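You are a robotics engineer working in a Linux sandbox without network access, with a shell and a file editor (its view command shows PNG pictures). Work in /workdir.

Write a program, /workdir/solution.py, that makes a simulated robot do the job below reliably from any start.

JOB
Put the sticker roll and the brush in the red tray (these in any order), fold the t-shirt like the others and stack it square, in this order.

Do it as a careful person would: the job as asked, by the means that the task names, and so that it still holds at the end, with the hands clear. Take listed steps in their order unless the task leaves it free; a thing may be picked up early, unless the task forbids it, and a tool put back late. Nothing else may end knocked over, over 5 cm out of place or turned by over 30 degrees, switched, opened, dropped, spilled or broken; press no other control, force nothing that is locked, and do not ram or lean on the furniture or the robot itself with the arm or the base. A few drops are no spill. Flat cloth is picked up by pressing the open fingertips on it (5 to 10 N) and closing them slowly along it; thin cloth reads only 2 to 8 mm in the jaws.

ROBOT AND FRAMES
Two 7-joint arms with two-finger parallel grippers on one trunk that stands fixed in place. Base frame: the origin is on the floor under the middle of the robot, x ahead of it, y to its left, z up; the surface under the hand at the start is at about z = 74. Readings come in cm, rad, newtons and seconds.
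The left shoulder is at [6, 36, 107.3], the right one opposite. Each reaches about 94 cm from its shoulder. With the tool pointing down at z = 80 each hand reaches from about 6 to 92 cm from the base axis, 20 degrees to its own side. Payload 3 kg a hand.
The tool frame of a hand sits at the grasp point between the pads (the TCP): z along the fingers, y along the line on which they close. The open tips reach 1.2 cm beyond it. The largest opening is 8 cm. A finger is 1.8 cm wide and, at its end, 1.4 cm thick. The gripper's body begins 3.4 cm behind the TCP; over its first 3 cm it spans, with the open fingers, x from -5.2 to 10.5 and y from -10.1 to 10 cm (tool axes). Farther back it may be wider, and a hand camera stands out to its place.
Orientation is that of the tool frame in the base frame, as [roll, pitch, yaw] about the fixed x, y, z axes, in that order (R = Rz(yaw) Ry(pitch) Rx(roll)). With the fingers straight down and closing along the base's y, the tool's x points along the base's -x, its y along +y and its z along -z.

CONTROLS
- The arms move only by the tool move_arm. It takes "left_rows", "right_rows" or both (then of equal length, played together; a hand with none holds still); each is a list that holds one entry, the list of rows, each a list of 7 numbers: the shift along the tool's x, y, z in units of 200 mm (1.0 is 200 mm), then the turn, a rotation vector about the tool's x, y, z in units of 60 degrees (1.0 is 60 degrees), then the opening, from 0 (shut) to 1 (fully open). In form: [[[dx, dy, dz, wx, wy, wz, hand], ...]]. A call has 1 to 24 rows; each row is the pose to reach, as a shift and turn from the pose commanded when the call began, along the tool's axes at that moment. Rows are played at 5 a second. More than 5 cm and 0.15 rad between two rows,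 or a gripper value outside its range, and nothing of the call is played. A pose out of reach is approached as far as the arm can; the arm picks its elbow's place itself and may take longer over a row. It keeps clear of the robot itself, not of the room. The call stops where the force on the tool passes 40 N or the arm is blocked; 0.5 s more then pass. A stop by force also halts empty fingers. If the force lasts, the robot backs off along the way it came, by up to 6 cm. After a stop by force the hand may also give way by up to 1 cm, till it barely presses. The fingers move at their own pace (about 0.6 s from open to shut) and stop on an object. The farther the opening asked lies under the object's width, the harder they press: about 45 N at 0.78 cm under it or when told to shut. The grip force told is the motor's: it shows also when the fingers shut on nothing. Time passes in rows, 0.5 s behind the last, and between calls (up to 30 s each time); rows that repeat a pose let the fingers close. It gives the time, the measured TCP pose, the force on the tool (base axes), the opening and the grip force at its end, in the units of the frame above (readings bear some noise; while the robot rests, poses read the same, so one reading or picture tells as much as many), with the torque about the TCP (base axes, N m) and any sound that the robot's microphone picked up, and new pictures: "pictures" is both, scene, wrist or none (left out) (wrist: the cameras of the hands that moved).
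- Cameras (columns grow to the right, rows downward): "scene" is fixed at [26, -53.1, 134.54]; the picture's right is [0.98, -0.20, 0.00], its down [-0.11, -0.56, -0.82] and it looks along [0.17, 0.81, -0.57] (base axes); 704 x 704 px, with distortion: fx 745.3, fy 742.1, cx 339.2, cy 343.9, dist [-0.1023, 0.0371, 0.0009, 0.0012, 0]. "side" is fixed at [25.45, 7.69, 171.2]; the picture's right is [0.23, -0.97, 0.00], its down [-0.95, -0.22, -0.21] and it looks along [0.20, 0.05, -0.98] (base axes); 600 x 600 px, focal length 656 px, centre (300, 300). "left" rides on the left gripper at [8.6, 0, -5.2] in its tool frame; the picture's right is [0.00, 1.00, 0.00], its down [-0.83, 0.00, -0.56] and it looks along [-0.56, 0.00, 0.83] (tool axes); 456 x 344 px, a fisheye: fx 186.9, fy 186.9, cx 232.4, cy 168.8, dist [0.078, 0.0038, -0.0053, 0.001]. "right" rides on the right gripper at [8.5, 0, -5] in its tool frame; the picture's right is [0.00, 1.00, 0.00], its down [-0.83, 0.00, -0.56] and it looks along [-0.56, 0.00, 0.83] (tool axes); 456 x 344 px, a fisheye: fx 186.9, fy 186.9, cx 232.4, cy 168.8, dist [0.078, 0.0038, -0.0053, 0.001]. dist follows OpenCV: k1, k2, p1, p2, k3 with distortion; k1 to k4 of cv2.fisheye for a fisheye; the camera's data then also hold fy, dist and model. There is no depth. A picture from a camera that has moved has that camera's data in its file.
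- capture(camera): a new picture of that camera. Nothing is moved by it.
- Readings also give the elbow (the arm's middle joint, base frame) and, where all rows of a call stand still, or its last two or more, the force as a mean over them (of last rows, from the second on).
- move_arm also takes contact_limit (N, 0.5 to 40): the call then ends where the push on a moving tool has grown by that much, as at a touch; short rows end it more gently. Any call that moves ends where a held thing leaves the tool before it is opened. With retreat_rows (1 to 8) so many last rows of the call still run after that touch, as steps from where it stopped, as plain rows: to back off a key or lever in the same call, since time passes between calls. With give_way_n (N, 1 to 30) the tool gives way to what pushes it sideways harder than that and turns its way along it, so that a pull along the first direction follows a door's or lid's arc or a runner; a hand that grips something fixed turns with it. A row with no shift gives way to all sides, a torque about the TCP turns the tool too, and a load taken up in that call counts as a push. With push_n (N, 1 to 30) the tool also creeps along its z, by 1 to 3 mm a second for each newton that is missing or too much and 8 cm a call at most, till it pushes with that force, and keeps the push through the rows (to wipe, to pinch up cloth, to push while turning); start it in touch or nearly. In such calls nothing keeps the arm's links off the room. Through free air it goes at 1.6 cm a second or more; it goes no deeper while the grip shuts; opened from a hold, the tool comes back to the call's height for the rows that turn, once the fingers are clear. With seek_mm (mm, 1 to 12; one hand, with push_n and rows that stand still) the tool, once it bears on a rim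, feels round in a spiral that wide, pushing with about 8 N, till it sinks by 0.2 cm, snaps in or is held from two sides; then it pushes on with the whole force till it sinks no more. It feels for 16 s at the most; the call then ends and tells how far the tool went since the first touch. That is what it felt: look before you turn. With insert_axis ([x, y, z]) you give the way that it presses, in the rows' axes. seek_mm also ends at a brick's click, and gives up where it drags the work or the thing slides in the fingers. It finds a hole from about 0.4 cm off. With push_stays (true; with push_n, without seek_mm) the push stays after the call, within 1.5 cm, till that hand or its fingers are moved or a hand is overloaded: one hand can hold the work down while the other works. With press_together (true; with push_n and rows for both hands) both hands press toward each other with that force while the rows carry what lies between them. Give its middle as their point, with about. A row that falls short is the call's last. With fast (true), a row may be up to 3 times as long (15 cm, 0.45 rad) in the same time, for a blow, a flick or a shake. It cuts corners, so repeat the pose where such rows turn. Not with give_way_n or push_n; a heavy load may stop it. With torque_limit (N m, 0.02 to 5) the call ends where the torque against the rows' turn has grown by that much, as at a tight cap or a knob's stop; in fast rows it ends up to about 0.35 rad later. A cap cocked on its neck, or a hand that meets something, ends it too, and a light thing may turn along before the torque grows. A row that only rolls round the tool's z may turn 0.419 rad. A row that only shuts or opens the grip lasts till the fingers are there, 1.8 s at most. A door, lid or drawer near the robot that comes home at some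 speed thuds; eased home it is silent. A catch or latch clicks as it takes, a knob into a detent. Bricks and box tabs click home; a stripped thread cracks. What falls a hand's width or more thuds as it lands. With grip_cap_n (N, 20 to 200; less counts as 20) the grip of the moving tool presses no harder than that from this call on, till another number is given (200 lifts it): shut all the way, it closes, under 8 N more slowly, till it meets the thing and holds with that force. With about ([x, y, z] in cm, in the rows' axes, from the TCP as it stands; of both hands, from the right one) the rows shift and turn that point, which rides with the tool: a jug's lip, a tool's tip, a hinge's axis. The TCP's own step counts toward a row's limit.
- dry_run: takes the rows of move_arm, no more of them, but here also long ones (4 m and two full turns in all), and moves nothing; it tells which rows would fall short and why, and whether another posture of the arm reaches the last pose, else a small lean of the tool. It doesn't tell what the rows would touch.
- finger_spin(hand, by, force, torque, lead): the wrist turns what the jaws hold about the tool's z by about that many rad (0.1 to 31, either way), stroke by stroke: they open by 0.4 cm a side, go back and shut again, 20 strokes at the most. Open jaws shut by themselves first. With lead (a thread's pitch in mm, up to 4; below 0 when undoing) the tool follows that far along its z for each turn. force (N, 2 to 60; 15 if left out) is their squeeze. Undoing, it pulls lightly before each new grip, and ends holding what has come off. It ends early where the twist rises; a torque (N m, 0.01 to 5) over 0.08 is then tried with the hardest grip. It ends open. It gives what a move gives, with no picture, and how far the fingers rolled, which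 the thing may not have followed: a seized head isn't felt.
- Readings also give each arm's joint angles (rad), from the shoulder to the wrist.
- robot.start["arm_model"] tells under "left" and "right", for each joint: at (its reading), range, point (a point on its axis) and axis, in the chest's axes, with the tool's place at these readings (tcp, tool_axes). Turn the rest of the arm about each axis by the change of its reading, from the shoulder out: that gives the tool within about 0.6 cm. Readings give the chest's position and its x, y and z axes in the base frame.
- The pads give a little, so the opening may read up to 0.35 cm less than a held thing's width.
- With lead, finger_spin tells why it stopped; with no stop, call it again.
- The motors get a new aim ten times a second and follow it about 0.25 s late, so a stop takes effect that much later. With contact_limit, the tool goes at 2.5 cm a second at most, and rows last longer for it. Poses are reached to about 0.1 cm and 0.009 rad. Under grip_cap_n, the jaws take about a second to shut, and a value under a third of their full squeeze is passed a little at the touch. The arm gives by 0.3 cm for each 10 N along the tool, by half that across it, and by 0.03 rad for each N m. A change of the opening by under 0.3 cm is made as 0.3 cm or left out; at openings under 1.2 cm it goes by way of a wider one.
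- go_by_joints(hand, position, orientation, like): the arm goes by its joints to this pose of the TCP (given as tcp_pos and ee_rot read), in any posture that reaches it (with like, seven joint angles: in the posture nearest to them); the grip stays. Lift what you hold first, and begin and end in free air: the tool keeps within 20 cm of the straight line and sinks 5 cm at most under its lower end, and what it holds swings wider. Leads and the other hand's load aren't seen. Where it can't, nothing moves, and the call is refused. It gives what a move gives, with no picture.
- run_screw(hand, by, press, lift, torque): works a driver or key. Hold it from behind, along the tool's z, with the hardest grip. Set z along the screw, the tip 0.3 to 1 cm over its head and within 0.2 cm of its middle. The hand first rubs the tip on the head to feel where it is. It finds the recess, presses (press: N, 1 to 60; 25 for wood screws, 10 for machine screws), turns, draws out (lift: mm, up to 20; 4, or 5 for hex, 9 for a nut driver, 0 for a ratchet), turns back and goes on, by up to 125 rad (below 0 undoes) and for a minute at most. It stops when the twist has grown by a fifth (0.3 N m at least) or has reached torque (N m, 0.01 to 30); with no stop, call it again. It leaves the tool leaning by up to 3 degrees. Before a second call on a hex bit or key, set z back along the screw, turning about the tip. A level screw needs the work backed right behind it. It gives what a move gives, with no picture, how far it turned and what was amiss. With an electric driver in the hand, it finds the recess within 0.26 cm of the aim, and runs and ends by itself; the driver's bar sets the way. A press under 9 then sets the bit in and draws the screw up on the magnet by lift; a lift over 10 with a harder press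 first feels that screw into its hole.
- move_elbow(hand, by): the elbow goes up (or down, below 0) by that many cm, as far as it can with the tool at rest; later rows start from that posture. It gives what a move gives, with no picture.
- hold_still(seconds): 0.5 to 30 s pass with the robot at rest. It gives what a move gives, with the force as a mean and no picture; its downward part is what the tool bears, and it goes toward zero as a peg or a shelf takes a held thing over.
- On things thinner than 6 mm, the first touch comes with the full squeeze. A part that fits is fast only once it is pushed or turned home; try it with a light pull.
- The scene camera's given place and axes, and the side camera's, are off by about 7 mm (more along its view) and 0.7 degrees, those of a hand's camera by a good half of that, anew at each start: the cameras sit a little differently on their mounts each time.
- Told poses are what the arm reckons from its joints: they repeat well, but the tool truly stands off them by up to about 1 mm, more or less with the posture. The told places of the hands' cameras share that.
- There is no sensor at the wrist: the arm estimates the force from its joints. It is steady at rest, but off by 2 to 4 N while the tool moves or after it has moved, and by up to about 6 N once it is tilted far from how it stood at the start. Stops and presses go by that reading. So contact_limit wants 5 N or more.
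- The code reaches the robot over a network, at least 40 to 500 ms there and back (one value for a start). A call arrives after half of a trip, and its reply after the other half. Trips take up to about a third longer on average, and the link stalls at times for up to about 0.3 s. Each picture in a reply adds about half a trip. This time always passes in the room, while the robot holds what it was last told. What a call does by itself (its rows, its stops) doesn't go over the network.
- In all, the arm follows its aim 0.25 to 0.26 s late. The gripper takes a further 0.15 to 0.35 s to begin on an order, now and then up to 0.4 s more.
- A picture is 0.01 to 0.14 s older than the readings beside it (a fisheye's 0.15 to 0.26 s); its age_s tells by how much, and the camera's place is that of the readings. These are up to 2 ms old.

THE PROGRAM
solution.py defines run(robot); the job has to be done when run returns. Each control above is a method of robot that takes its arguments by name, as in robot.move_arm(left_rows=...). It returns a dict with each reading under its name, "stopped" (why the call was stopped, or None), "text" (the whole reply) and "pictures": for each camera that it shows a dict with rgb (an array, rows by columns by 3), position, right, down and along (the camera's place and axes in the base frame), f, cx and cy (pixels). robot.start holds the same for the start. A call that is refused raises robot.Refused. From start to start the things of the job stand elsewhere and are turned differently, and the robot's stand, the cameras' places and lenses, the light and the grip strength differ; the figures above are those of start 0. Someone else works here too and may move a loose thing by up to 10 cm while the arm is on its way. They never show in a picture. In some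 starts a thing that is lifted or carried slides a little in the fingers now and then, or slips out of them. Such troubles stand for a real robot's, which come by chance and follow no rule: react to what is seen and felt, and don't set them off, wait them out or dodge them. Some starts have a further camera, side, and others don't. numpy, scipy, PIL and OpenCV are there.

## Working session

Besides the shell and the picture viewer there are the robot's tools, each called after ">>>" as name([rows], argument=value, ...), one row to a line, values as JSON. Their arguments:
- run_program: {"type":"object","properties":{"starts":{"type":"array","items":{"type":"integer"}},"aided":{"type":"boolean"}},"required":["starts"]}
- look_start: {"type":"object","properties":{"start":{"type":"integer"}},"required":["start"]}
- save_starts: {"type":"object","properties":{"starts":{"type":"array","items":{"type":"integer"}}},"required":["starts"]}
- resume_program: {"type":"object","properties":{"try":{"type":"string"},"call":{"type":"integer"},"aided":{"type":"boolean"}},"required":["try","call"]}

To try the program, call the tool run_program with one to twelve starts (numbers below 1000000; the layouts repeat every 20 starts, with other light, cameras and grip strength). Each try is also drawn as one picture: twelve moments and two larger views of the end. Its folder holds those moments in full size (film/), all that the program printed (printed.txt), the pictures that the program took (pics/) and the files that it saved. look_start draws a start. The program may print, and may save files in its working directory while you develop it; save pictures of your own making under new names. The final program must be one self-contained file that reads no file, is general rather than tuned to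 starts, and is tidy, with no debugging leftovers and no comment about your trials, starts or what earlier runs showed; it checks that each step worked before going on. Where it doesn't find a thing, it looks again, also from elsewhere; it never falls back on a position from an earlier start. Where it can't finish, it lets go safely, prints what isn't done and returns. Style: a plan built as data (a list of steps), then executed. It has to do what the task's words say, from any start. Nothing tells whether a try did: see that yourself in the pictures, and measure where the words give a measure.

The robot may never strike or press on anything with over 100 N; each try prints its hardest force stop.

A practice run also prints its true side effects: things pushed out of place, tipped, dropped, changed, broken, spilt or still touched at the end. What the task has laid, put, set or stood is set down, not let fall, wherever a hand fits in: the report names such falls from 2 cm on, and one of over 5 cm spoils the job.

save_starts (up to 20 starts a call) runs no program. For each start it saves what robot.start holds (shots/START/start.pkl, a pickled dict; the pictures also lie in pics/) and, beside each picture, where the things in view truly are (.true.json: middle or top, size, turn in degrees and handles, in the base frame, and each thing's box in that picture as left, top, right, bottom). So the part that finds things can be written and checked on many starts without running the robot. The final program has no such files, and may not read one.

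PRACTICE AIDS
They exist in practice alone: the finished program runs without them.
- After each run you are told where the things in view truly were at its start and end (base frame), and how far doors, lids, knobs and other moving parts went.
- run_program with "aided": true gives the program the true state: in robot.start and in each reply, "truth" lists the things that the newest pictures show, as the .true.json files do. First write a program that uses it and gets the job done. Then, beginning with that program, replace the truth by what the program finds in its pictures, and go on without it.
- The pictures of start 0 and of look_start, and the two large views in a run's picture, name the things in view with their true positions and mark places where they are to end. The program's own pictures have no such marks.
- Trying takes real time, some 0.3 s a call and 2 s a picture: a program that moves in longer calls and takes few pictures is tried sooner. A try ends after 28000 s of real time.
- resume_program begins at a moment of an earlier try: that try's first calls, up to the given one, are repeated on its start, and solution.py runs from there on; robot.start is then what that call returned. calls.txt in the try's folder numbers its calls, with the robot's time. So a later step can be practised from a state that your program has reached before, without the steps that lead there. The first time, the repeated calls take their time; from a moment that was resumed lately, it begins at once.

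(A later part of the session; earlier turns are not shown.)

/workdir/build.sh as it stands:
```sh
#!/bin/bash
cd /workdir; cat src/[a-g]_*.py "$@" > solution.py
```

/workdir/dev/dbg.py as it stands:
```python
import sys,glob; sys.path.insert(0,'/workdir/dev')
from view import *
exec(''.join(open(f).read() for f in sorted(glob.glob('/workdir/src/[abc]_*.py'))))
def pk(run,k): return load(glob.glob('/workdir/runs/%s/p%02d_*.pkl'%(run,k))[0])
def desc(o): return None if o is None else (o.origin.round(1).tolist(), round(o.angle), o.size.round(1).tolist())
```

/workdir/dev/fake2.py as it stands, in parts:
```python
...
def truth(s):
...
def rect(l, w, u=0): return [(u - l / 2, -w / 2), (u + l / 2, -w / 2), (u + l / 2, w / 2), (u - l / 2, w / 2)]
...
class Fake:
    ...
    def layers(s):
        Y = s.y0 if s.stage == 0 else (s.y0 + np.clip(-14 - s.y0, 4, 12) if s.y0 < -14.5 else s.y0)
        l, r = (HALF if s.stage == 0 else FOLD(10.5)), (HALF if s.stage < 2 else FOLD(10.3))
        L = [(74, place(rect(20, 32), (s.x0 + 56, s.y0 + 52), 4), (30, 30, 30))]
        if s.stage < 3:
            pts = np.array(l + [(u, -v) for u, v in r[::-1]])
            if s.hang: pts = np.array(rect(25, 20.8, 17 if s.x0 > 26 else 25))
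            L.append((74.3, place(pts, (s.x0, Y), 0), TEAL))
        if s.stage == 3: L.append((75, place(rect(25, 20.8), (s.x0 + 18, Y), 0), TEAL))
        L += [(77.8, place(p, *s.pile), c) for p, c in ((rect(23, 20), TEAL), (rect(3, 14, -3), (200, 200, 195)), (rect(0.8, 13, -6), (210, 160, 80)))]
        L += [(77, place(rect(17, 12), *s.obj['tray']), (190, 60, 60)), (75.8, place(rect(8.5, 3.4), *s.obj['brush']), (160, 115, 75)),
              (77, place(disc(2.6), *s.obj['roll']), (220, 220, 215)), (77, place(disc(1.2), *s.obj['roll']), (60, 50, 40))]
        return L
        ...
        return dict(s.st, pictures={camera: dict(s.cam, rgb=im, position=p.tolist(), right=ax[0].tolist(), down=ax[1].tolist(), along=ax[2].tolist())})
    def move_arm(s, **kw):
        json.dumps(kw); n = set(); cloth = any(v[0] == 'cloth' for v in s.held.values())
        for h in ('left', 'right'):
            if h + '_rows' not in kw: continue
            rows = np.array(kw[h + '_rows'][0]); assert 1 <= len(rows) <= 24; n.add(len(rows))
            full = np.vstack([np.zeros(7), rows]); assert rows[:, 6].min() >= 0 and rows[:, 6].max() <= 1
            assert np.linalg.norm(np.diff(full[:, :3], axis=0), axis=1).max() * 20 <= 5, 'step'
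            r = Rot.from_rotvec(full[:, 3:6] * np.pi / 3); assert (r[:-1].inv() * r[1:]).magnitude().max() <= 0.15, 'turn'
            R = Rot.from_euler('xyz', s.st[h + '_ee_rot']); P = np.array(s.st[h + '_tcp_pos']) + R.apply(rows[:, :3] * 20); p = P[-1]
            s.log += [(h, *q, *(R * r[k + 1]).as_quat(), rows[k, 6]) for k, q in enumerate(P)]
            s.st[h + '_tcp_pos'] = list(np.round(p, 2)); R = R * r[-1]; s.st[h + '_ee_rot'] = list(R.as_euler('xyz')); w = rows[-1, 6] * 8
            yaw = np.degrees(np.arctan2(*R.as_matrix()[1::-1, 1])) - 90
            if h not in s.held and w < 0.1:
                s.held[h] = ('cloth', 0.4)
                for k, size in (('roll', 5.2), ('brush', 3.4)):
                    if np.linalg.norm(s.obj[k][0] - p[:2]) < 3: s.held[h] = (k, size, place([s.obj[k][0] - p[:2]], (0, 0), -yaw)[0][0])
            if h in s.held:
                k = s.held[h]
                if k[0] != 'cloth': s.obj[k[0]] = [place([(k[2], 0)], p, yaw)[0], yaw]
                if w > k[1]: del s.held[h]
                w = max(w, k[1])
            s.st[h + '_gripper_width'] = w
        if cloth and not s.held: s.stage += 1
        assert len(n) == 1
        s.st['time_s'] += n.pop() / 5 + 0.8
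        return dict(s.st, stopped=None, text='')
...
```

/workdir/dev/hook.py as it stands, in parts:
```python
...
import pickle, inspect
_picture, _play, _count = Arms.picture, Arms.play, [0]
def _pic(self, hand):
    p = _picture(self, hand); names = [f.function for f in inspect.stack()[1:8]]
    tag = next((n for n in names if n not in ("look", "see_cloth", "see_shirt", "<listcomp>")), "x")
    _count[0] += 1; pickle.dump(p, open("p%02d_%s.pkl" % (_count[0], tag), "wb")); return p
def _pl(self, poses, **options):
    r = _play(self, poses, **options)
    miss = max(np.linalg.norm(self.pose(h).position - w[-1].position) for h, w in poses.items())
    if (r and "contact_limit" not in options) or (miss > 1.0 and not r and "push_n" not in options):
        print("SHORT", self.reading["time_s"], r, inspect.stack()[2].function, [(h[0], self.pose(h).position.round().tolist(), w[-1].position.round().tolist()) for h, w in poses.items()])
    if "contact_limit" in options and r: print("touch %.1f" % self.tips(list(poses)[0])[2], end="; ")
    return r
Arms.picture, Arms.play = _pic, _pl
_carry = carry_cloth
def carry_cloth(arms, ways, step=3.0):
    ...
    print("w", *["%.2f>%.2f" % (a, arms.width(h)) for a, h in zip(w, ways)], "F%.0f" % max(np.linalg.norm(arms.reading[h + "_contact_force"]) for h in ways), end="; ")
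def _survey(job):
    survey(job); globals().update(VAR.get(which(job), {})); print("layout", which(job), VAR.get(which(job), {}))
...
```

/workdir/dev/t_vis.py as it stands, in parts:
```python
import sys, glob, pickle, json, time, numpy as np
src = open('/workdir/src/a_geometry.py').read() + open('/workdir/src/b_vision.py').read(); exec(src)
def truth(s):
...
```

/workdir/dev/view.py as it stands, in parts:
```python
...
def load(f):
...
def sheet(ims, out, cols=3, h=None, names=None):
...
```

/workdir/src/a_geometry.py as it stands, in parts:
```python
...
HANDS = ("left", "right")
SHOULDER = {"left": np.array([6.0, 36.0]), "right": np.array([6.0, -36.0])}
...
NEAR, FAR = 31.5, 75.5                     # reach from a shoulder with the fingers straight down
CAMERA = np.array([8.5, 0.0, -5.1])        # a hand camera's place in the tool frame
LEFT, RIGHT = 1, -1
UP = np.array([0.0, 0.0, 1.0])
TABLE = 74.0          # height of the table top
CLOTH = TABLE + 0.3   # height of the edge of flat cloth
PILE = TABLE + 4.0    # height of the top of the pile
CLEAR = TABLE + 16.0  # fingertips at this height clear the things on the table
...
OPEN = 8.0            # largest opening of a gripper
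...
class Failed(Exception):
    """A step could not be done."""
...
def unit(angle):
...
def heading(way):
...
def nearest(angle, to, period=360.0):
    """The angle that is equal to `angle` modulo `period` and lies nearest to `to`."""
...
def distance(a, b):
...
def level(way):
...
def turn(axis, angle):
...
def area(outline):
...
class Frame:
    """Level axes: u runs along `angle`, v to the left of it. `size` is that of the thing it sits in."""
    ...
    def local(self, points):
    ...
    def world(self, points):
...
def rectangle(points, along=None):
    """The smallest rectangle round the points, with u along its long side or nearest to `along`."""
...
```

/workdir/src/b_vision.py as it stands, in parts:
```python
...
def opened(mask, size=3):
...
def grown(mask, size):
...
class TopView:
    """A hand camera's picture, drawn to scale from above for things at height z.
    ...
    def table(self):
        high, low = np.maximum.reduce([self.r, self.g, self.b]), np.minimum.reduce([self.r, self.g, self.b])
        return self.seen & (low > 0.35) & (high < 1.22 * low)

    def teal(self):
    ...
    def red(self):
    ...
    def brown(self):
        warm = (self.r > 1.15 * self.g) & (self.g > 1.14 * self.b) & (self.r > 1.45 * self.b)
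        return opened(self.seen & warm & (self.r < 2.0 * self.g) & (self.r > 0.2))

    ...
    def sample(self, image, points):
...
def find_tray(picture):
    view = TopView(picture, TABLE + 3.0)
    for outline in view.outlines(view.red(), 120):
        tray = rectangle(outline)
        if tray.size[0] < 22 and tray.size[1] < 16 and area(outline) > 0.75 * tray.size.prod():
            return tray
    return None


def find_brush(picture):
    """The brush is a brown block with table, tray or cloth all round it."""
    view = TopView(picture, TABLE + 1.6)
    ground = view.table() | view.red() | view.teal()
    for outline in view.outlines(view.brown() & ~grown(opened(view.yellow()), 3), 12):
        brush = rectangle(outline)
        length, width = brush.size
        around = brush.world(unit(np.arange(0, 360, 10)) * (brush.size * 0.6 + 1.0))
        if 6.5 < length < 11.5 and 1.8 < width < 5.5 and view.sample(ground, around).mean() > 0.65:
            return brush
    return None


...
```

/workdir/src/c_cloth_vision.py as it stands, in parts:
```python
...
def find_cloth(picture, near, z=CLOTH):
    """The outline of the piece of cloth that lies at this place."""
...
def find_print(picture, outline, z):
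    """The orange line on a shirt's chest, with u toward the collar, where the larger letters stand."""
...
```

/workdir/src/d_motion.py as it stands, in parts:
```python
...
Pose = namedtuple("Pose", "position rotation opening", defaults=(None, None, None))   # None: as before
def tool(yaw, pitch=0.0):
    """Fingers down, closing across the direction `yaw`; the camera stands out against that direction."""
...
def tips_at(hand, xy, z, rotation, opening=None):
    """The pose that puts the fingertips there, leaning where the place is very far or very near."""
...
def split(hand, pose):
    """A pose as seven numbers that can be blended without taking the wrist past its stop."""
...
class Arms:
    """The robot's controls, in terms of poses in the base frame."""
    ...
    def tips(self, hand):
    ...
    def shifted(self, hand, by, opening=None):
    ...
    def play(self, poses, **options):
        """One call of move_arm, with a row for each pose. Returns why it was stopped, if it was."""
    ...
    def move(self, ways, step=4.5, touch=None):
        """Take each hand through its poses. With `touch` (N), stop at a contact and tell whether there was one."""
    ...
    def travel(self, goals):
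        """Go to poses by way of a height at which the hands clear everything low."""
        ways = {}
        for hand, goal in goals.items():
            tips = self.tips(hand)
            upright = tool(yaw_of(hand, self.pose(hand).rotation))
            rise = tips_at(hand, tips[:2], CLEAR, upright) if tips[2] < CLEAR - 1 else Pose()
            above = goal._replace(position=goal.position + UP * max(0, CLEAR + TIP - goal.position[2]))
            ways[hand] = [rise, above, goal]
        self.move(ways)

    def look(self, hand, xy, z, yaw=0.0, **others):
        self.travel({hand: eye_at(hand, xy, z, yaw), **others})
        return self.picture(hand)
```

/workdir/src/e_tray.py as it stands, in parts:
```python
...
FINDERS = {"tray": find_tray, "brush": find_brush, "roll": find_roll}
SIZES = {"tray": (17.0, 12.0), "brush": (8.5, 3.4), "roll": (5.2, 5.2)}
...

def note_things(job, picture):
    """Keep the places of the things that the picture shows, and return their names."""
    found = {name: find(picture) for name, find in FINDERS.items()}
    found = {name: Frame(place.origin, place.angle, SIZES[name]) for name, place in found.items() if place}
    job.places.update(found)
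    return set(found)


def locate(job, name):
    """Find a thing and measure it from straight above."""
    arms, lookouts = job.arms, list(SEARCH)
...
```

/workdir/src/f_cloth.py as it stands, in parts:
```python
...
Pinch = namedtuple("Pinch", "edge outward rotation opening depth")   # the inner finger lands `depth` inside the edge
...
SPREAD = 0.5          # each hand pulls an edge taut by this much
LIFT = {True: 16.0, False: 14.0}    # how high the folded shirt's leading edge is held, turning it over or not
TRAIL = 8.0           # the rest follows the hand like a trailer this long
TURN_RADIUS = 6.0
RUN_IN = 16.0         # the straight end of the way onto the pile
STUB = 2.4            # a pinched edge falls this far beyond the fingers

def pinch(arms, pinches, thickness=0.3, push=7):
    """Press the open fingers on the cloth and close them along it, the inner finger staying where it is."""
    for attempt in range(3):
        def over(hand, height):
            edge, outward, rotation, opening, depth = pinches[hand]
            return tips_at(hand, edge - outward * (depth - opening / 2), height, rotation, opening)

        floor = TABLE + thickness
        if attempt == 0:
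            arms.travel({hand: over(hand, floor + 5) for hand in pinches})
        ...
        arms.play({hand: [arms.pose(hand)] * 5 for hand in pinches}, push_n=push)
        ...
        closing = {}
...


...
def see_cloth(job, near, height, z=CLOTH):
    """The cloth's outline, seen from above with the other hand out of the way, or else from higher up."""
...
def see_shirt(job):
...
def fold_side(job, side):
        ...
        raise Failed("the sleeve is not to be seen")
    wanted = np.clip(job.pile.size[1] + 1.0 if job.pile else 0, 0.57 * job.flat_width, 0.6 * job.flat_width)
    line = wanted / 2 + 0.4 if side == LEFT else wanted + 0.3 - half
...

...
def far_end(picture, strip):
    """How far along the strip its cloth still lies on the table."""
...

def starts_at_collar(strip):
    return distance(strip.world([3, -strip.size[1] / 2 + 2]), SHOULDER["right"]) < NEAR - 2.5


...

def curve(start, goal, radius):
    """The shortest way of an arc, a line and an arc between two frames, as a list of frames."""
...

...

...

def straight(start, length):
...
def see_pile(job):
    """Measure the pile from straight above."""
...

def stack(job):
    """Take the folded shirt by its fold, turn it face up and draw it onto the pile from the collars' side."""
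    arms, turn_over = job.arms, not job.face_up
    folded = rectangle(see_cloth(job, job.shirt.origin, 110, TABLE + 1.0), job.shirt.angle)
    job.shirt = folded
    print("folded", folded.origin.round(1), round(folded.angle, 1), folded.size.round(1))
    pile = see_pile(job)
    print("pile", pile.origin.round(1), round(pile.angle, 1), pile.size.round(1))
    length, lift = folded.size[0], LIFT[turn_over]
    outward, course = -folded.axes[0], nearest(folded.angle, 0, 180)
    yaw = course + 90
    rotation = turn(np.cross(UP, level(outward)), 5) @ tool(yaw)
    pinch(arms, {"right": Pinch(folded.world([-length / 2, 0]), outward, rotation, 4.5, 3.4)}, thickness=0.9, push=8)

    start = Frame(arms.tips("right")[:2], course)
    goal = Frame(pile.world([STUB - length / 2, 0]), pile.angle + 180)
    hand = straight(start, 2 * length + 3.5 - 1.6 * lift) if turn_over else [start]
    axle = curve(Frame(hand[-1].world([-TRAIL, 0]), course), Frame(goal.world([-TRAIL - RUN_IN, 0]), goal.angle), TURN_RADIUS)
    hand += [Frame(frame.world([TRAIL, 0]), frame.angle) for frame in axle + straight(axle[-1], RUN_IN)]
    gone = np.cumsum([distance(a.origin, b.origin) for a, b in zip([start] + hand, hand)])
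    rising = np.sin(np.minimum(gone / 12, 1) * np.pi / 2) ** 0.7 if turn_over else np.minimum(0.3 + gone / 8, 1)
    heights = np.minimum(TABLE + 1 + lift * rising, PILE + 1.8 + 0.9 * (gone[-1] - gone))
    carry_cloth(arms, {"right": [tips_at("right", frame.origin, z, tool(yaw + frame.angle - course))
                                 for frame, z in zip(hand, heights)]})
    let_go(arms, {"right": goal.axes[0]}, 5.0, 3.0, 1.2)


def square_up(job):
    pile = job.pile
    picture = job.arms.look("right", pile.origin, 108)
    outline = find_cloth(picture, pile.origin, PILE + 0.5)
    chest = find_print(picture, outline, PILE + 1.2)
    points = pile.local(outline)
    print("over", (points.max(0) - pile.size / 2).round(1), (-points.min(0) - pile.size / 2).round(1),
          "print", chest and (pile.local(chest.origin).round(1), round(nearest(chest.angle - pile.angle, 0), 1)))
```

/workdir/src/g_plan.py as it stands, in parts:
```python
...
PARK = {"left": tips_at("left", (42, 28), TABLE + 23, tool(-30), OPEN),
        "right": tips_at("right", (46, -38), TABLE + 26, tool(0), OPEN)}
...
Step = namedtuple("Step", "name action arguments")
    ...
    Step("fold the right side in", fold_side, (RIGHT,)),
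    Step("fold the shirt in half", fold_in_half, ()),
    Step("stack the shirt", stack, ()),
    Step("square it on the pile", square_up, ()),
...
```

View /workdir/v/a.jpg

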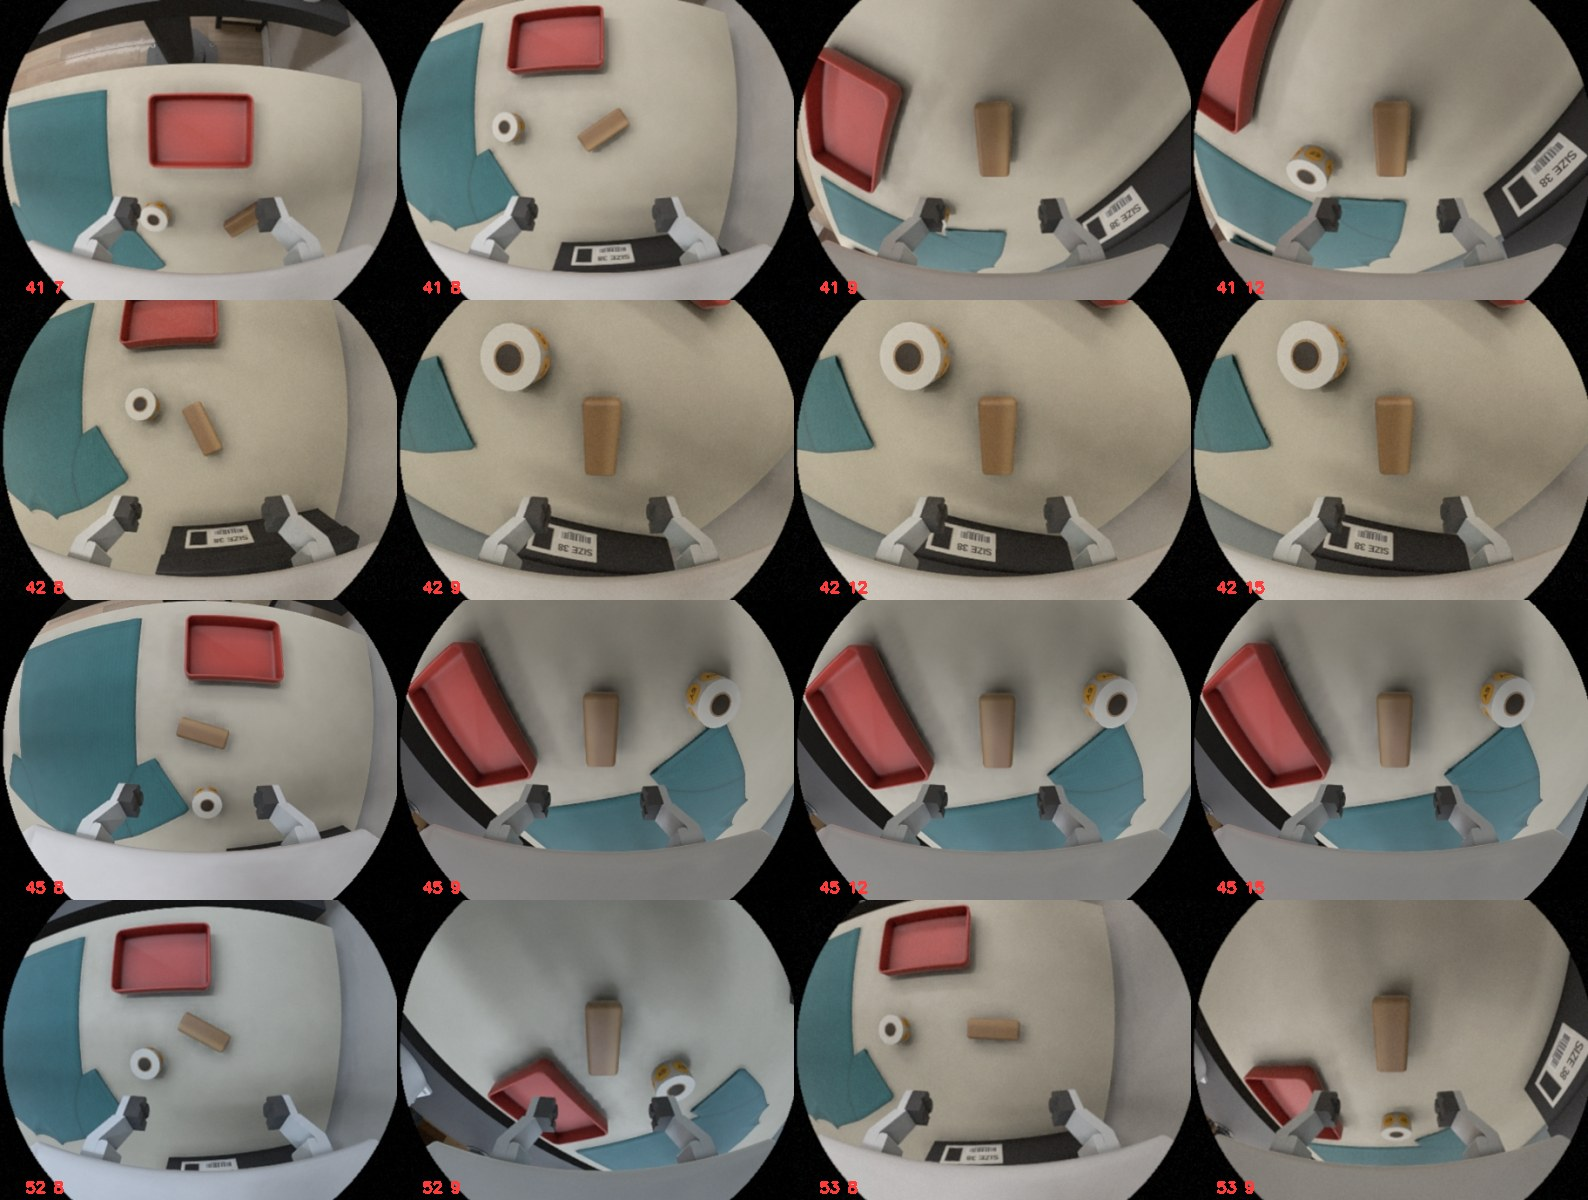

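```bash
cd /workdir; cat > /tmp/w/b.py <<'E'
exec(open('/workdir/dev/dbg.py').read())
ims=[];names=[]
for run,k in (('011_start45',9),('011_start52',9),('011_start53',9),('011_start40',11),('011_start54',11),('011_start49',16)):
    c=pk(run,k); v=TopView(c,75.6,16)
    rgb=np.dstack([v.r,v.g,v.b]); f=lambda a,lo,hi: np.dstack([np.clip((a-lo)/(hi-lo)*255,0,255).astype('u1')]*3)*v.seen[...,None].astype('u1')
    ims+=[np.clip(rgb*180,0,255).astype('u1'),f(v.r/v.b,0.9,1.9),f(v.r/v.g,0.9,1.9),f(v.g/v.b,.9,1.5),f(v.brown()*1.+v.table()*.4,0,1)]; names+=[run[-2:],'r/b','r/g','g/b','']
sheet(ims,'/workdir/v/a.jpg',10,192,names)
E
python3 /tmp/w/b.py; python3 - <<'E'
import json,glob
for s in (52,54,50,40,49):
    print(s, open(f'/workdir/runs/011_start{s}/calls.txt').read().count('\n'))
E
ls runs/011_start52/pics | head -5; cat runs/011_start52/pics/015_left.json 2>/dev/null | head -c 600
```

```text
52 68
54 68
50 97
40 91
49 91
000_left.json
000_left.png
000_right.json
000_right.png
000_scene.json
```

View /workdir/v/a.jpg

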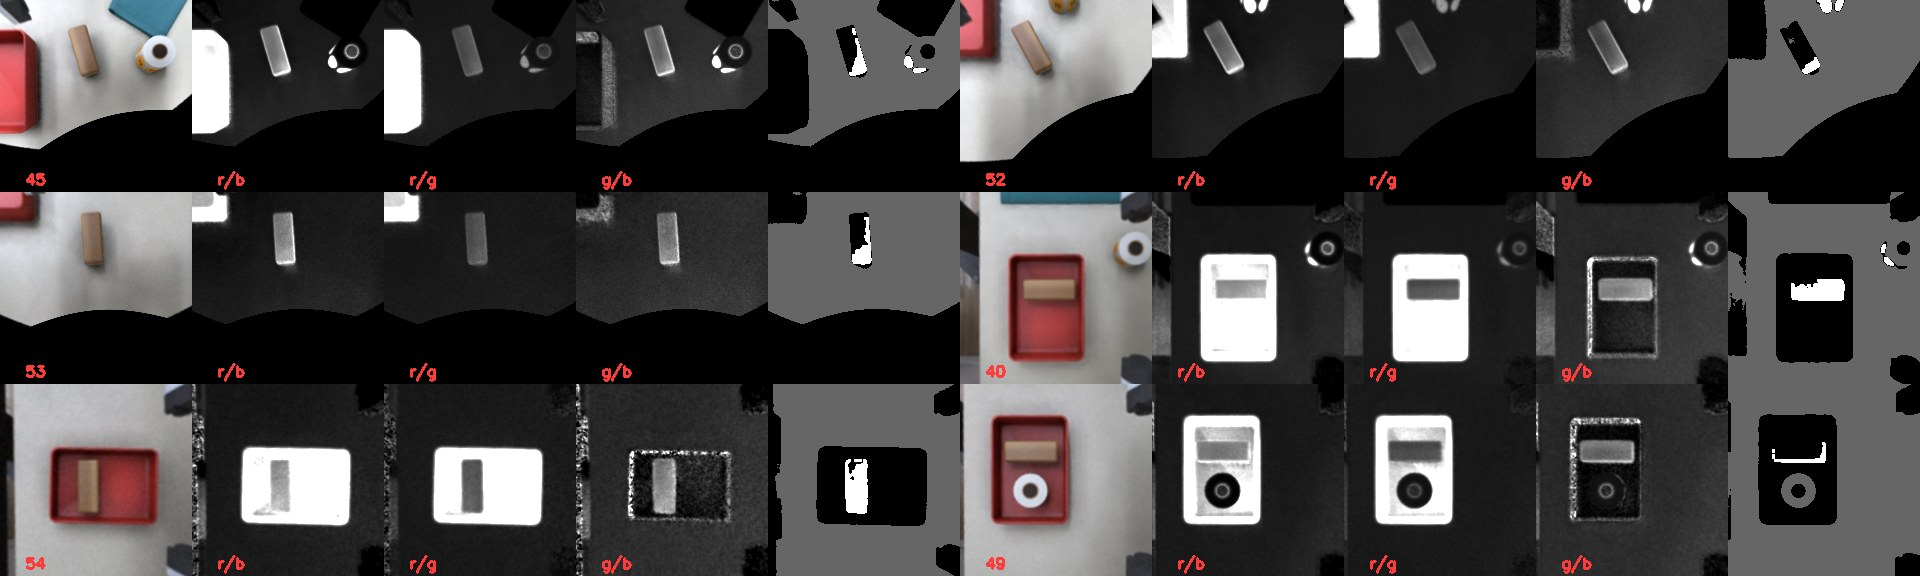

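```bash
cd /workdir; python3 - <<'E'
def sub(p,a,b):
    s=open(p).read(); assert a in s,(p,a); open(p,'w').write(s.replace(a,b))
p='src/b_vision.py'
sub(p,'''        warm = (self.r > 1.15 * self.g) & (self.g > 1.14 * self.b) & (self.r > 1.45 * self.b)
        return opened(self.seen & warm & (self.r < 2.0 * self.g) & (self.r > 0.2))''','''        r, g, b = (cv2.blur(colour, (3, 3)) for colour in (self.r, self.g, self.b))
        return opened(self.seen & (r > 1.08 * g) & (g > 1.05 * b) & (r > 1.2 * b) & (r < 1.52 * g) & (r > 0.25), 5)''')
sub(p,"return self.seen & (low > 0.35) & (high < 1.22 * low)","return self.seen & (low > 0.3) & (high < 1.22 * low)")
sub(p,'''        if tray.size[0] < 22 and tray.size[1] < 16 and area(outline) > 0.75 * tray.size.prod():''','''        whole = view.sample(view.clear, tray.world(tray.local(outline) * 1.1)).all()
        if whole and tray.size[0] < 22 and tray.size[1] < 16 and area(outline) > 0.75 * tray.size.prod():''')
sub(p,'''    ground = view.table() | view.red() | view.teal()''','''    ground = view.table() | grown(view.red(), 5) | view.teal()''')
p='src/e_tray.py'
sub(p,'''def note_things(job, picture):
    """Keep the places of the things that the picture shows, and return their names."""
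    found = {name: find(picture) for name, find in FINDERS.items()}
    found = {name: Frame(place.origin, place.angle, SIZES[name]) for name, place in found.items() if place}
    job.places.update(found)
    return set(found)
''','''def note_things(job, picture):
    """Return the names of the things in view. Keep the places of those seen from above, new or moved."""
    found = {name: find(picture) for name, find in FINDERS.items()}
    found = {name: Frame(place.origin, place.angle, SIZES[name]) for name, place in found.items() if place}
    for name, place in found.items():
        moved = name not in job.places or distance(place.origin, job.places[name].origin) > 1.8
        if moved or distance(place.origin, picture["position"]) < 10:
            job.places[name] = place
    return set(found)
''')
p='src/d_motion.py'
sub(p,'''        self.move(ways)

    def look''','''        self.move(ways)
        for hand in goals:
            self.raise_elbow(hand)

    def raise_elbow(self, hand):
        """Keep the elbow over the line from shoulder to wrist, clear of the walls and the other arm."""
        position, rotation, _ = self.pose(hand)
        arm = Frame(SHOULDER[hand], heading((position - 21 * rotation[:, 2])[:2] - SHOULDER[hand]))
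        if abs(arm.local(self.reading[hand + "_elbow"])[1]) > 6:
            self.reading.update(self.robot.move_elbow(hand=hand, by=10))

    def look''')
p='src/f_cloth.py'
s=open(p).read(); a=s.index('def starts_at_collar'); b=s.index('def curve(')
s=s[:a]+'''def slide(arms, start, goal, top, opening, push=5):
    """Press the right hand's open fingers on cloth and take it along from one frame to another."""
    def pose(share, z):
        return tips_at("right", start.origin + share * (goal.origin - start.origin), z,
                       tool(start.angle + share * (goal.angle - start.angle)), opening)

    arms.travel({"right": pose(0, top + 3)})
    arms.reach({"right": pose(0, top + 0.3)}, step=1.0)
    arms.play({"right": [arms.pose("right")] * 8}, push_n=push)
    z = arms.tips("right")[2]
    arms.play({"right": [pose(share, z) for share in (*np.linspace(0, 1, 12)[1:], 1)]}, push_n=push)
    arms.move({"right": arms.shifted("right", 6 * UP)})


def bring_within_reach(job):
    """Slide the strip away by its collar if its hem lies too near to the right arm."""
    see_shirt(job)
    strip = job.shirt
    length, width = strip.size
    if not 0.48 < width / job.flat_width < 0.68:
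        raise Failed(f"the sides are not folded in: the shirt is {width:.0f} cm wide")
    reach = [distance(strip.world([2 + by, 2.4 - width / 2]), SHOULDER["right"]) for by in range(13)]
    if reach[0] < NEAR - 2.5:
        by = np.interp(NEAR + 0.5, reach, range(13))
        start, goal = (Frame(strip.world([length - 3.4 + u, 0]), strip.angle) for u in (0, by))
        slide(job.arms, start, goal, CLOTH, 4.0)
        see_shirt(job)


class BothHands:
    """Two hands side by side at the corners of a piece of cloth, closing along its length."""

    def __init__(self, arms, cloth):
        self.arms, self.cloth = arms, cloth

    def poses(self, u, z, apart=0.0, opening=None):
        across = self.cloth.size[1] / 2 - 2.4 + apart
        return {hand: tips_at(hand, self.cloth.world([u, side * across]), z, tool(self.cloth.angle - side * 90), opening)
                for hand, side in zip(HANDS, (LEFT, RIGHT))}

    def pinch(self, opening, depth, thickness, tilt=0.0):
        """Take the near edge, at u = 0. The hands turn while they are still well apart."""
        cloth, outward = self.cloth, -self.cloth.axes[0]
        self.arms.travel(self.poses(6, CLEAR + 4, 11, opening))
        pinch(self.arms, {hand: Pinch(cloth.world([0, side * (cloth.size[1] / 2 - 2.4)]), outward,
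                                      tilted(tool(cloth.angle - side * 90), outward, tilt), opening, depth)
                          for hand, side in zip(HANDS, (LEFT, RIGHT))}, thickness)

    def carry(self, path):
        """Take the edge through (u, height) points, holding it taut."""
        poses = [self.poses(u, TABLE + height, SPREAD * min(1, height / 8 + (k > 0))) for k, (u, height) in enumerate(path)]
        carry_cloth(self.arms, {hand: [pose[hand] for pose in poses] for hand in HANDS})

    def let_go(self, opening):
        let_go(self.arms, {hand: self.cloth.axes[0] for hand in HANDS}, opening, 3.5, 1.2)
        self.arms.move(self.poses(self.cloth.local(self.arms.tips("right"))[0], CLEAR + 2, 11))


def fold_in_half(job):
    """Lift the hem, which draws the collar nearer, see where the collar lies and lay the hem on it."""
    strip, hands = job.shirt, BothHands(job.arms, job.shirt)
    length, width = strip.size
    hands.pinch(3.2, 3.6, 0.7)
    hands.carry([(3.2, 3.3), (0, 27.6), (0, 27.6)])
    end = far_end(job.arms.picture("right"), strip)
    fold, radius = end - length / 2, length / 2 - 3.2
    hands.carry([(fold - 4, 0.95 * radius)]
                + [(fold + radius * ahead, 2.0 * angle / 90 + 0.9 * radius * up ** 1.3)
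                   for angle in (15, 30, 45, 60, 70, 80, 86, 90) for up, ahead in [abs(unit(angle))]])
    hands.let_go(3.6)
    job.shirt = Frame(strip.world([end - length / 4, 0]), strip.angle, (length / 2, width))


def see_folded(job):
    job.shirt = rectangle(see_cloth(job, job.shirt.origin, 110, TABLE + 1.0), job.shirt.angle)
    print("folded", job.shirt.origin.round(1), round(job.shirt.angle, 1), job.shirt.size.round(1))
    return job.shirt


def turn_over(job):
    """Lift the folded shirt by its fold till it hangs, and lay it down the other way: face up, the fold far."""
    if not FLIP2:
        return
    folded = see_folded(job)
    length = folded.size[0]
    hands = BothHands(job.arms, Frame(folded.world([-length / 2, 0]), folded.angle, folded.size))
    hands.pinch(4.5, 3.6, 0.9, tilt=5)
    shares = ((0.03, 1.0), (0.15, 0.92), (0.3, 0.82), (0.45, 0.69), (0.6, 0.53), (0.72, 0.38), (0.83, 0.23), (0.92, 0.1), (1, 0))
    hands.carry([(3.6, 3.0), (3.3, 0.55 * length), (3.0, length)]
                + [(3.0 + (length - 2.4) * ahead, 1.9 + (length - 3.5) * up) for ahead, up in shares])
    hands.let_go(4.0)
    job.shirt = Frame(folded.world([3, 0]), folded.angle + 180, folded.size)


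'''+s[b:]
a=s.index('def stack(job)')
s=s[:a]+'''def stack(job):
    """Take the folded shirt by its fold and draw it onto the pile from the collars' side."""
    arms, turn_over = job.arms, not FLIP2
    folded = see_folded(job)
    pile = see_pile(job)
    print("pile", pile.origin.round(1), round(pile.angle, 1), pile.size.round(1))
    length = folded.size[0]
    outward, course = -folded.axes[0], nearest(folded.angle, 0, 180)
    yaw = course + 90
    pinch(arms, {"right": Pinch(folded.world([-length / 2, 0]), outward, tilted(tool(yaw), outward, 5), 4.5, 3.4)},
          thickness=0.9, push=8)

    start = Frame(arms.tips("right")[:2], course)
    goal = Frame(pile.world([STUB - length / 2, 0]), pile.angle + 180)
    hand = straight(start, 2 * length + 3.5 - 1.6 * LIFT) if turn_over else [start]
    axle = curve(Frame(hand[-1].world([-TRAIL, 0]), course), Frame(goal.world([-TRAIL - RUN_IN, 0]), goal.angle), TURN_RADIUS)
    hand += [Frame(frame.world([TRAIL, 0]), frame.angle) for frame in axle + straight(axle[-1], RUN_IN)]
    gone = np.cumsum([distance(a.origin, b.origin) for a, b in zip([start] + hand, hand)])
    left = gone[-1] - gone
    rising = np.sin(np.minimum(gone / 12, 1) * np.pi / 2) ** 0.7 if turn_over else np.minimum(0.3 + gone / 8, 1)
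    heights = np.minimum(TABLE + 1 + np.interp(left, (28, 36), (CLIMB, LIFT)) * rising, PILE + 1.8 + 0.9 * left)
    way = [tips_at("right", frame.origin, z, tool(yaw + frame.angle - course)) for frame, z in zip(hand, heights)]
    cuts = [0] + [int(np.argmax(left < d)) for d in (45, 26, 13)] + [len(way)]
    for a, b in zip(cuts, cuts[1:]):
        if b > a:
            arms.move({"right": way[a:b]}, 3.0)
        if b < len(way):
            watch(job, way[b])
    let_go(arms, {"right": goal.axes[0]}, 5.0, 3.0, 1.2)


def watch(job, pose):
    rotation = tool(-90, -8)
    job.arms.move({"left": Pose(np.array([pose.position[0].clip(50, 62), max(pose.position[1] + 42, -4), 98]) - rotation @ CAMERA, rotation)})
    job.arms.picture("left")


def see_stack(job):
    pile = job.pile
    picture = job.arms.look("right", pile.origin, 108, left=PARK["left"])
    outline = find_cloth(picture, pile.origin, PILE + 0.5)
    chest = find_print(picture, outline, PILE + 1.2)
    points = pile.local(outline)
    over, under = points.max(0) - pile.size / 2, -points.min(0) - pile.size / 2
    skew = nearest(chest.angle - pile.angle, 0)
    print("over", over.round(1), under.round(1), "print", pile.local(chest.origin).round(1), round(skew, 1))
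    return np.array([(over - under)[0] / 2, pile.local(chest.world([5.5, 0]))[1]]), skew


def square_up(job):
    pile = job.pile
    for _ in range(2):
        offset, skew = see_stack(job)
        if abs(skew) < 2 and abs(offset).max() < 0.6:
            return
        slide(job.arms, Frame(pile.world(offset), pile.angle + skew), pile, PILE + 1.2, OPEN, PUSH)
    see_stack(job)


'''
s=s.replace('''LIFT = {True: 16.0, False: 14.0}    # how high the folded shirt's leading edge is held, turning it over or not
''','''FLIP2, PUSH = True, 5
LIFT, CLIMB = 11.0, 11.0    # how high the folded shirt's leading edge is held
''').replace('''def pinch(arms, pinches''','''def tilted(rotation, outward, angle):
    """The hand tilted so that its outer finger is the lower one."""
    return turn(np.cross(UP, level(outward)), angle) @ rotation


def pinch(arms, pinches''').replace("0.57 * job.flat_width, 0.6 * job.flat_width","0.56 * job.flat_width, 0.58 * job.flat_width")
open(p,'w').write(s)
sub('src/g_plan.py','''    Step("fold the shirt in half", fold_in_half, ()),
''','''    Step("bring the hem within reach", bring_within_reach, ()),
    Step("fold the shirt in half", fold_in_half, ()),
    Step("turn it face up", turn_over, ()),
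''')
sub('dev/hook.py','''    if "contact_limit" in options and r:''','''    _log.append((inspect.stack()[2].function, {k: v for k, v in self.reading.items() if k not in ("pictures", "text")})); pickle.dump(_log, open("log.pickle", "wb"))
    if "contact_limit" in options and r:''')
sub('dev/hook.py','_picture, _play,','_log = []\n_picture, _play,')
sub('dev/hook.py','"see_shirt",','"see_shirt", "see_folded",')
s=open('dev/hook.py').read(); a=s.index('_carry = carry_cloth'); b=s.index('def _survey')
s=s[:a]+'''_elbow = Arms.raise_elbow
def _el(self, hand):
    e = self.reading[hand + "_elbow"]; _elbow(self, hand)
    if e != self.reading[hand + "_elbow"]: _log.append(("elbow " + hand, {k: v for k, v in self.reading.items() if k != "pictures"}))
Arms.raise_elbow = _el
'''+s[b:]
open('dev/hook.py','w').write(s)
sub('dev/fake2.py',"    def move_arm(s, **kw):","    def move_elbow(s, hand, by): return dict(s.st)\n    def move_arm(s, **kw):")
sub('dev/fake2.py',"if s.stage == 3:","if s.stage in (3, 4):")
sub('dev/fake2.py',"if s.hang: pts = np.array(rect(25, 20.8, 17 if s.x0 > 26 else 25))","if s.hang: pts = np.array(rect(25, 20.8, 17))")
E
cat > dev/var.py <<'E'
VAR = {0: dict(LIFT=8, TRAIL=10), 1: dict(TRAIL=8), 3: dict(TRAIL=10), 10: dict(LIFT=6, TRAIL=11, RUN_IN=13), 5: dict(LIFT=13, CLIMB=13, TRAIL=9, RUN_IN=12),
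       12: dict(LIFT=9, CLIMB=9, TRAIL=8), 14: dict(LIFT=8, TRAIL=10, PUSH=3), 9: dict(TRAIL=8, PUSH=3),
       6: dict(FLIP2=False, TRAIL=8), 8: dict(FLIP2=False, LIFT=13, CLIMB=13, TRAIL=6), 13: dict(FLIP2=False, LIFT=9, TRAIL=10), 17: dict(TRAIL=7, RUN_IN=14, PUSH=3)}
E
./build.sh dev/sigs.py dev/var.py dev/hook.py; cd /tmp/w/r; rm -f *.pkl; python3 /workdir/dev/fake2.py 14 10 6
cat > /tmp/w/b.py <<'E'
exec(open('/workdir/dev/dbg.py').read())
from fake2 import truth
for run in sorted(glob.glob('/workdir/runs/011*')):
    s=int(run.split('start')[1]); out=[]
    for f in sorted(glob.glob(run+'/p*_locate.pkl')+glob.glob(run+'/p*_pick_up.pkl'))[:11]:
        b=find_brush(load(f)); out.append('-' if b is None else '%.1f,%.1f/%.1fx%.1f'%(*b.origin,*b.size))
    print(s,truth(s)['brush']['centre'][:2],*out)
E
python3 /tmp/w/b.py
```

```text
layout 14 {'LIFT': 8, 'TRAIL': 10, 'PUSH': 3}
Could not put the brush in the tray: the tray is not to be seen
Could not put the brush in the tray: the tray is not to be seen
Not done: put the brush in the tray; put the sticker roll in the tray; fold the left side in; fold the right side in; bring the hem within reach; fold the shirt in half; turn it face up; stack the shirt; square it on the pile; clear the hands
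== 14 time 73 [('roll', [-26.0, 3.1], 32), ('brush', [-16.0, 8.7], 182)]
layout 10 {'LIFT': 6, 'TRAIL': 11, 'RUN_IN': 13}
Could not put the brush in the tray: the tray is not to be seen
Could not put the brush in the tray: the tray is not to be seen
Not done: put the brush in the tray; put the sticker roll in the tray; fold the left side in; fold the right side in; bring the hem within reach; fold the shirt in half; turn it face up; stack the shirt; square it on the pile; clear the hands
== 10 time 75 [('roll', [16.5, -3.5], 130), ('brush', [1.0, 15.4], 258)]
layout 6 {'FLIP2': False, 'TRAIL': 8}
folded [47.9 -7.9] -0.0 [25.2 21. ]
pile [ 44.9 -48. ] 9.7 [23.5 20.5]
over [-0.4 -0.4] [-0.4 -0.3] print [-5.7  0.1] 0.2
Done
== 6 time 202 [('roll', [-4.0, 0.1], 30), ('brush', [3.1, 0.1], 90)]
40 [54.4, 41.2] 24.2,34.1/7.7x4.7 54.4,41.1/8.7x3.5 54.5,41.2/9.2x3.7 24.1,33.9/8.3x4.7 23.9,31.6/8.7x4.8 24.2,33.8/8.2x4.7 37.8,25.3/8.7x3.2 - 24.1,33.5/8.5x4.5 24.3,36.9/8.0x4.5
41 [59.5, 21.5] 59.6,20.7/7.5x4.4 59.5,21.5/8.5x3.6 59.6,21.2/9.0x3.6 64.7,12.9/8.8x4.3 64.8,13.1/8.6x3.7 65.0,12.9/9.2x3.7 64.6,12.9/8.8x4.2 64.8,13.1/8.5x3.6 64.9,12.8/9.1x3.7 28.9,18.9/9.0x5.3 64.9,13.0/8.6x3.6
42 [64.0, 18.9] 64.1,18.9/9.7x3.7 64.2,18.8/8.6x3.4 64.3,19.0/9.2x3.6 64.3,18.7/9.5x3.8 64.4,18.7/8.7x3.4 64.5,18.8/9.2x3.6 64.3,18.6/9.5x3.8 64.4,18.6/8.7x3.5 64.5,18.7/9.2x3.5 - 69.9,20.8/8.7x3.5
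43 [74.8, 15.4] - 74.7,15.4/8.7x3.7 74.7,15.2/8.9x3.7 42.6,14.8/8.5x3.5 29.0,22.2/7.7x5.0 42.5,14.7/8.7x3.3 41.9,15.0/8.5x3.3 - 42.5,14.7/8.7x3.5 42.5,14.8/8.8x3.7
45 [53.2, 7.6] 23.7,19.4/8.2x5.2 52.7,7.2/8.4x3.4 53.1,8.1/8.5x3.3 23.8,19.2/7.8x5.2 52.7,7.3/8.4x3.4 53.1,8.1/8.6x3.3 23.8,19.2/7.7x5.0 52.7,7.3/8.4x3.4 53.0,8.1/8.6x3.3 23.8,19.0/8.2x5.0 52.7,7.2/8.4x3.4
47 [65.0, 30.4] 23.8,30.0/6.5x5.0 64.9,30.4/8.6x3.7 65.1,30.1/9.4x3.8 23.7,29.7/7.0x5.0 23.9,31.8/7.0x4.7 23.8,29.5/7.2x4.8 - - 23.8,29.7/7.0x4.8 23.6,27.0/7.5x5.2
49 [55.9, 21.9] 56.3,22.3/9.1x4.1 56.1,22.2/8.8x3.7 56.4,22.1/9.4x3.9 33.1,15.2/8.8x3.3 33.2,15.4/8.8x3.3 33.2,15.3/8.7x3.3 32.9,14.2/8.8x3.5 32.5,12.3/7.2x4.0 33.2,15.3/8.8x3.5 33.1,15.1/8.8x3.7
50 [63.7, 34.6] 64.3,34.6/9.2x3.8 64.0,34.7/8.7x3.7 64.2,34.6/9.3x3.7 48.6,35.3/8.9x3.5 48.7,35.5/8.9x3.4 48.6,35.3/8.9x3.5 49.0,35.9/8.7x3.7 49.9,36.1/9.5x3.9 48.6,35.4/8.8x3.6 48.6,35.2/9.0x3.8
52 [46.0, 20.5] 46.0,20.5/8.9x3.7 45.9,20.6/8.5x3.4 46.0,20.6/8.9x3.4 46.0,20.5/8.9x3.8 45.9,20.6/8.6x3.4 46.0,20.6/8.9x3.4 46.0,20.5/9.0x3.8 45.9,20.6/8.6x3.4 45.9,20.7/8.9x3.4 45.9,20.5/9.0x3.7 45.9,20.6/8.6x3.4
53 [49.6, 35.6] - 49.5,35.5/8.5x3.5 49.6,35.6/8.8x3.4 49.0,35.4/9.3x3.7 49.4,35.5/8.5x3.5 49.6,35.6/8.9x3.5 49.0,35.4/9.2x3.7 49.5,35.4/8.5x3.5 49.6,35.6/8.8x3.4 48.7,35.5/9.2x3.6 49.4,35.4/8.4x3.5
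54 [52.8, 9.6] 53.0,9.2/9.2x4.2 52.9,9.6/8.7x3.5 53.1,9.6/9.3x3.7 34.0,17.8/8.8x3.5 34.1,17.8/8.7x3.3 34.0,17.7/8.8x3.3 - - 34.0,17.8/8.7x3.5 34.0,17.8/8.7x3.5
56 [64.2, 23.7] 64.0,24.0/9.5x3.6 64.1,24.1/8.6x3.5 64.3,24.0/9.0x3.5 44.0,11.0/8.5x3.3 44.0,11.1/8.3x3.3 44.0,11.0/8.5x3.5 43.7,11.3/8.3x3.3 - 44.0,11.1/8.5x3.3 43.9,11.0/8.5x3.5
```

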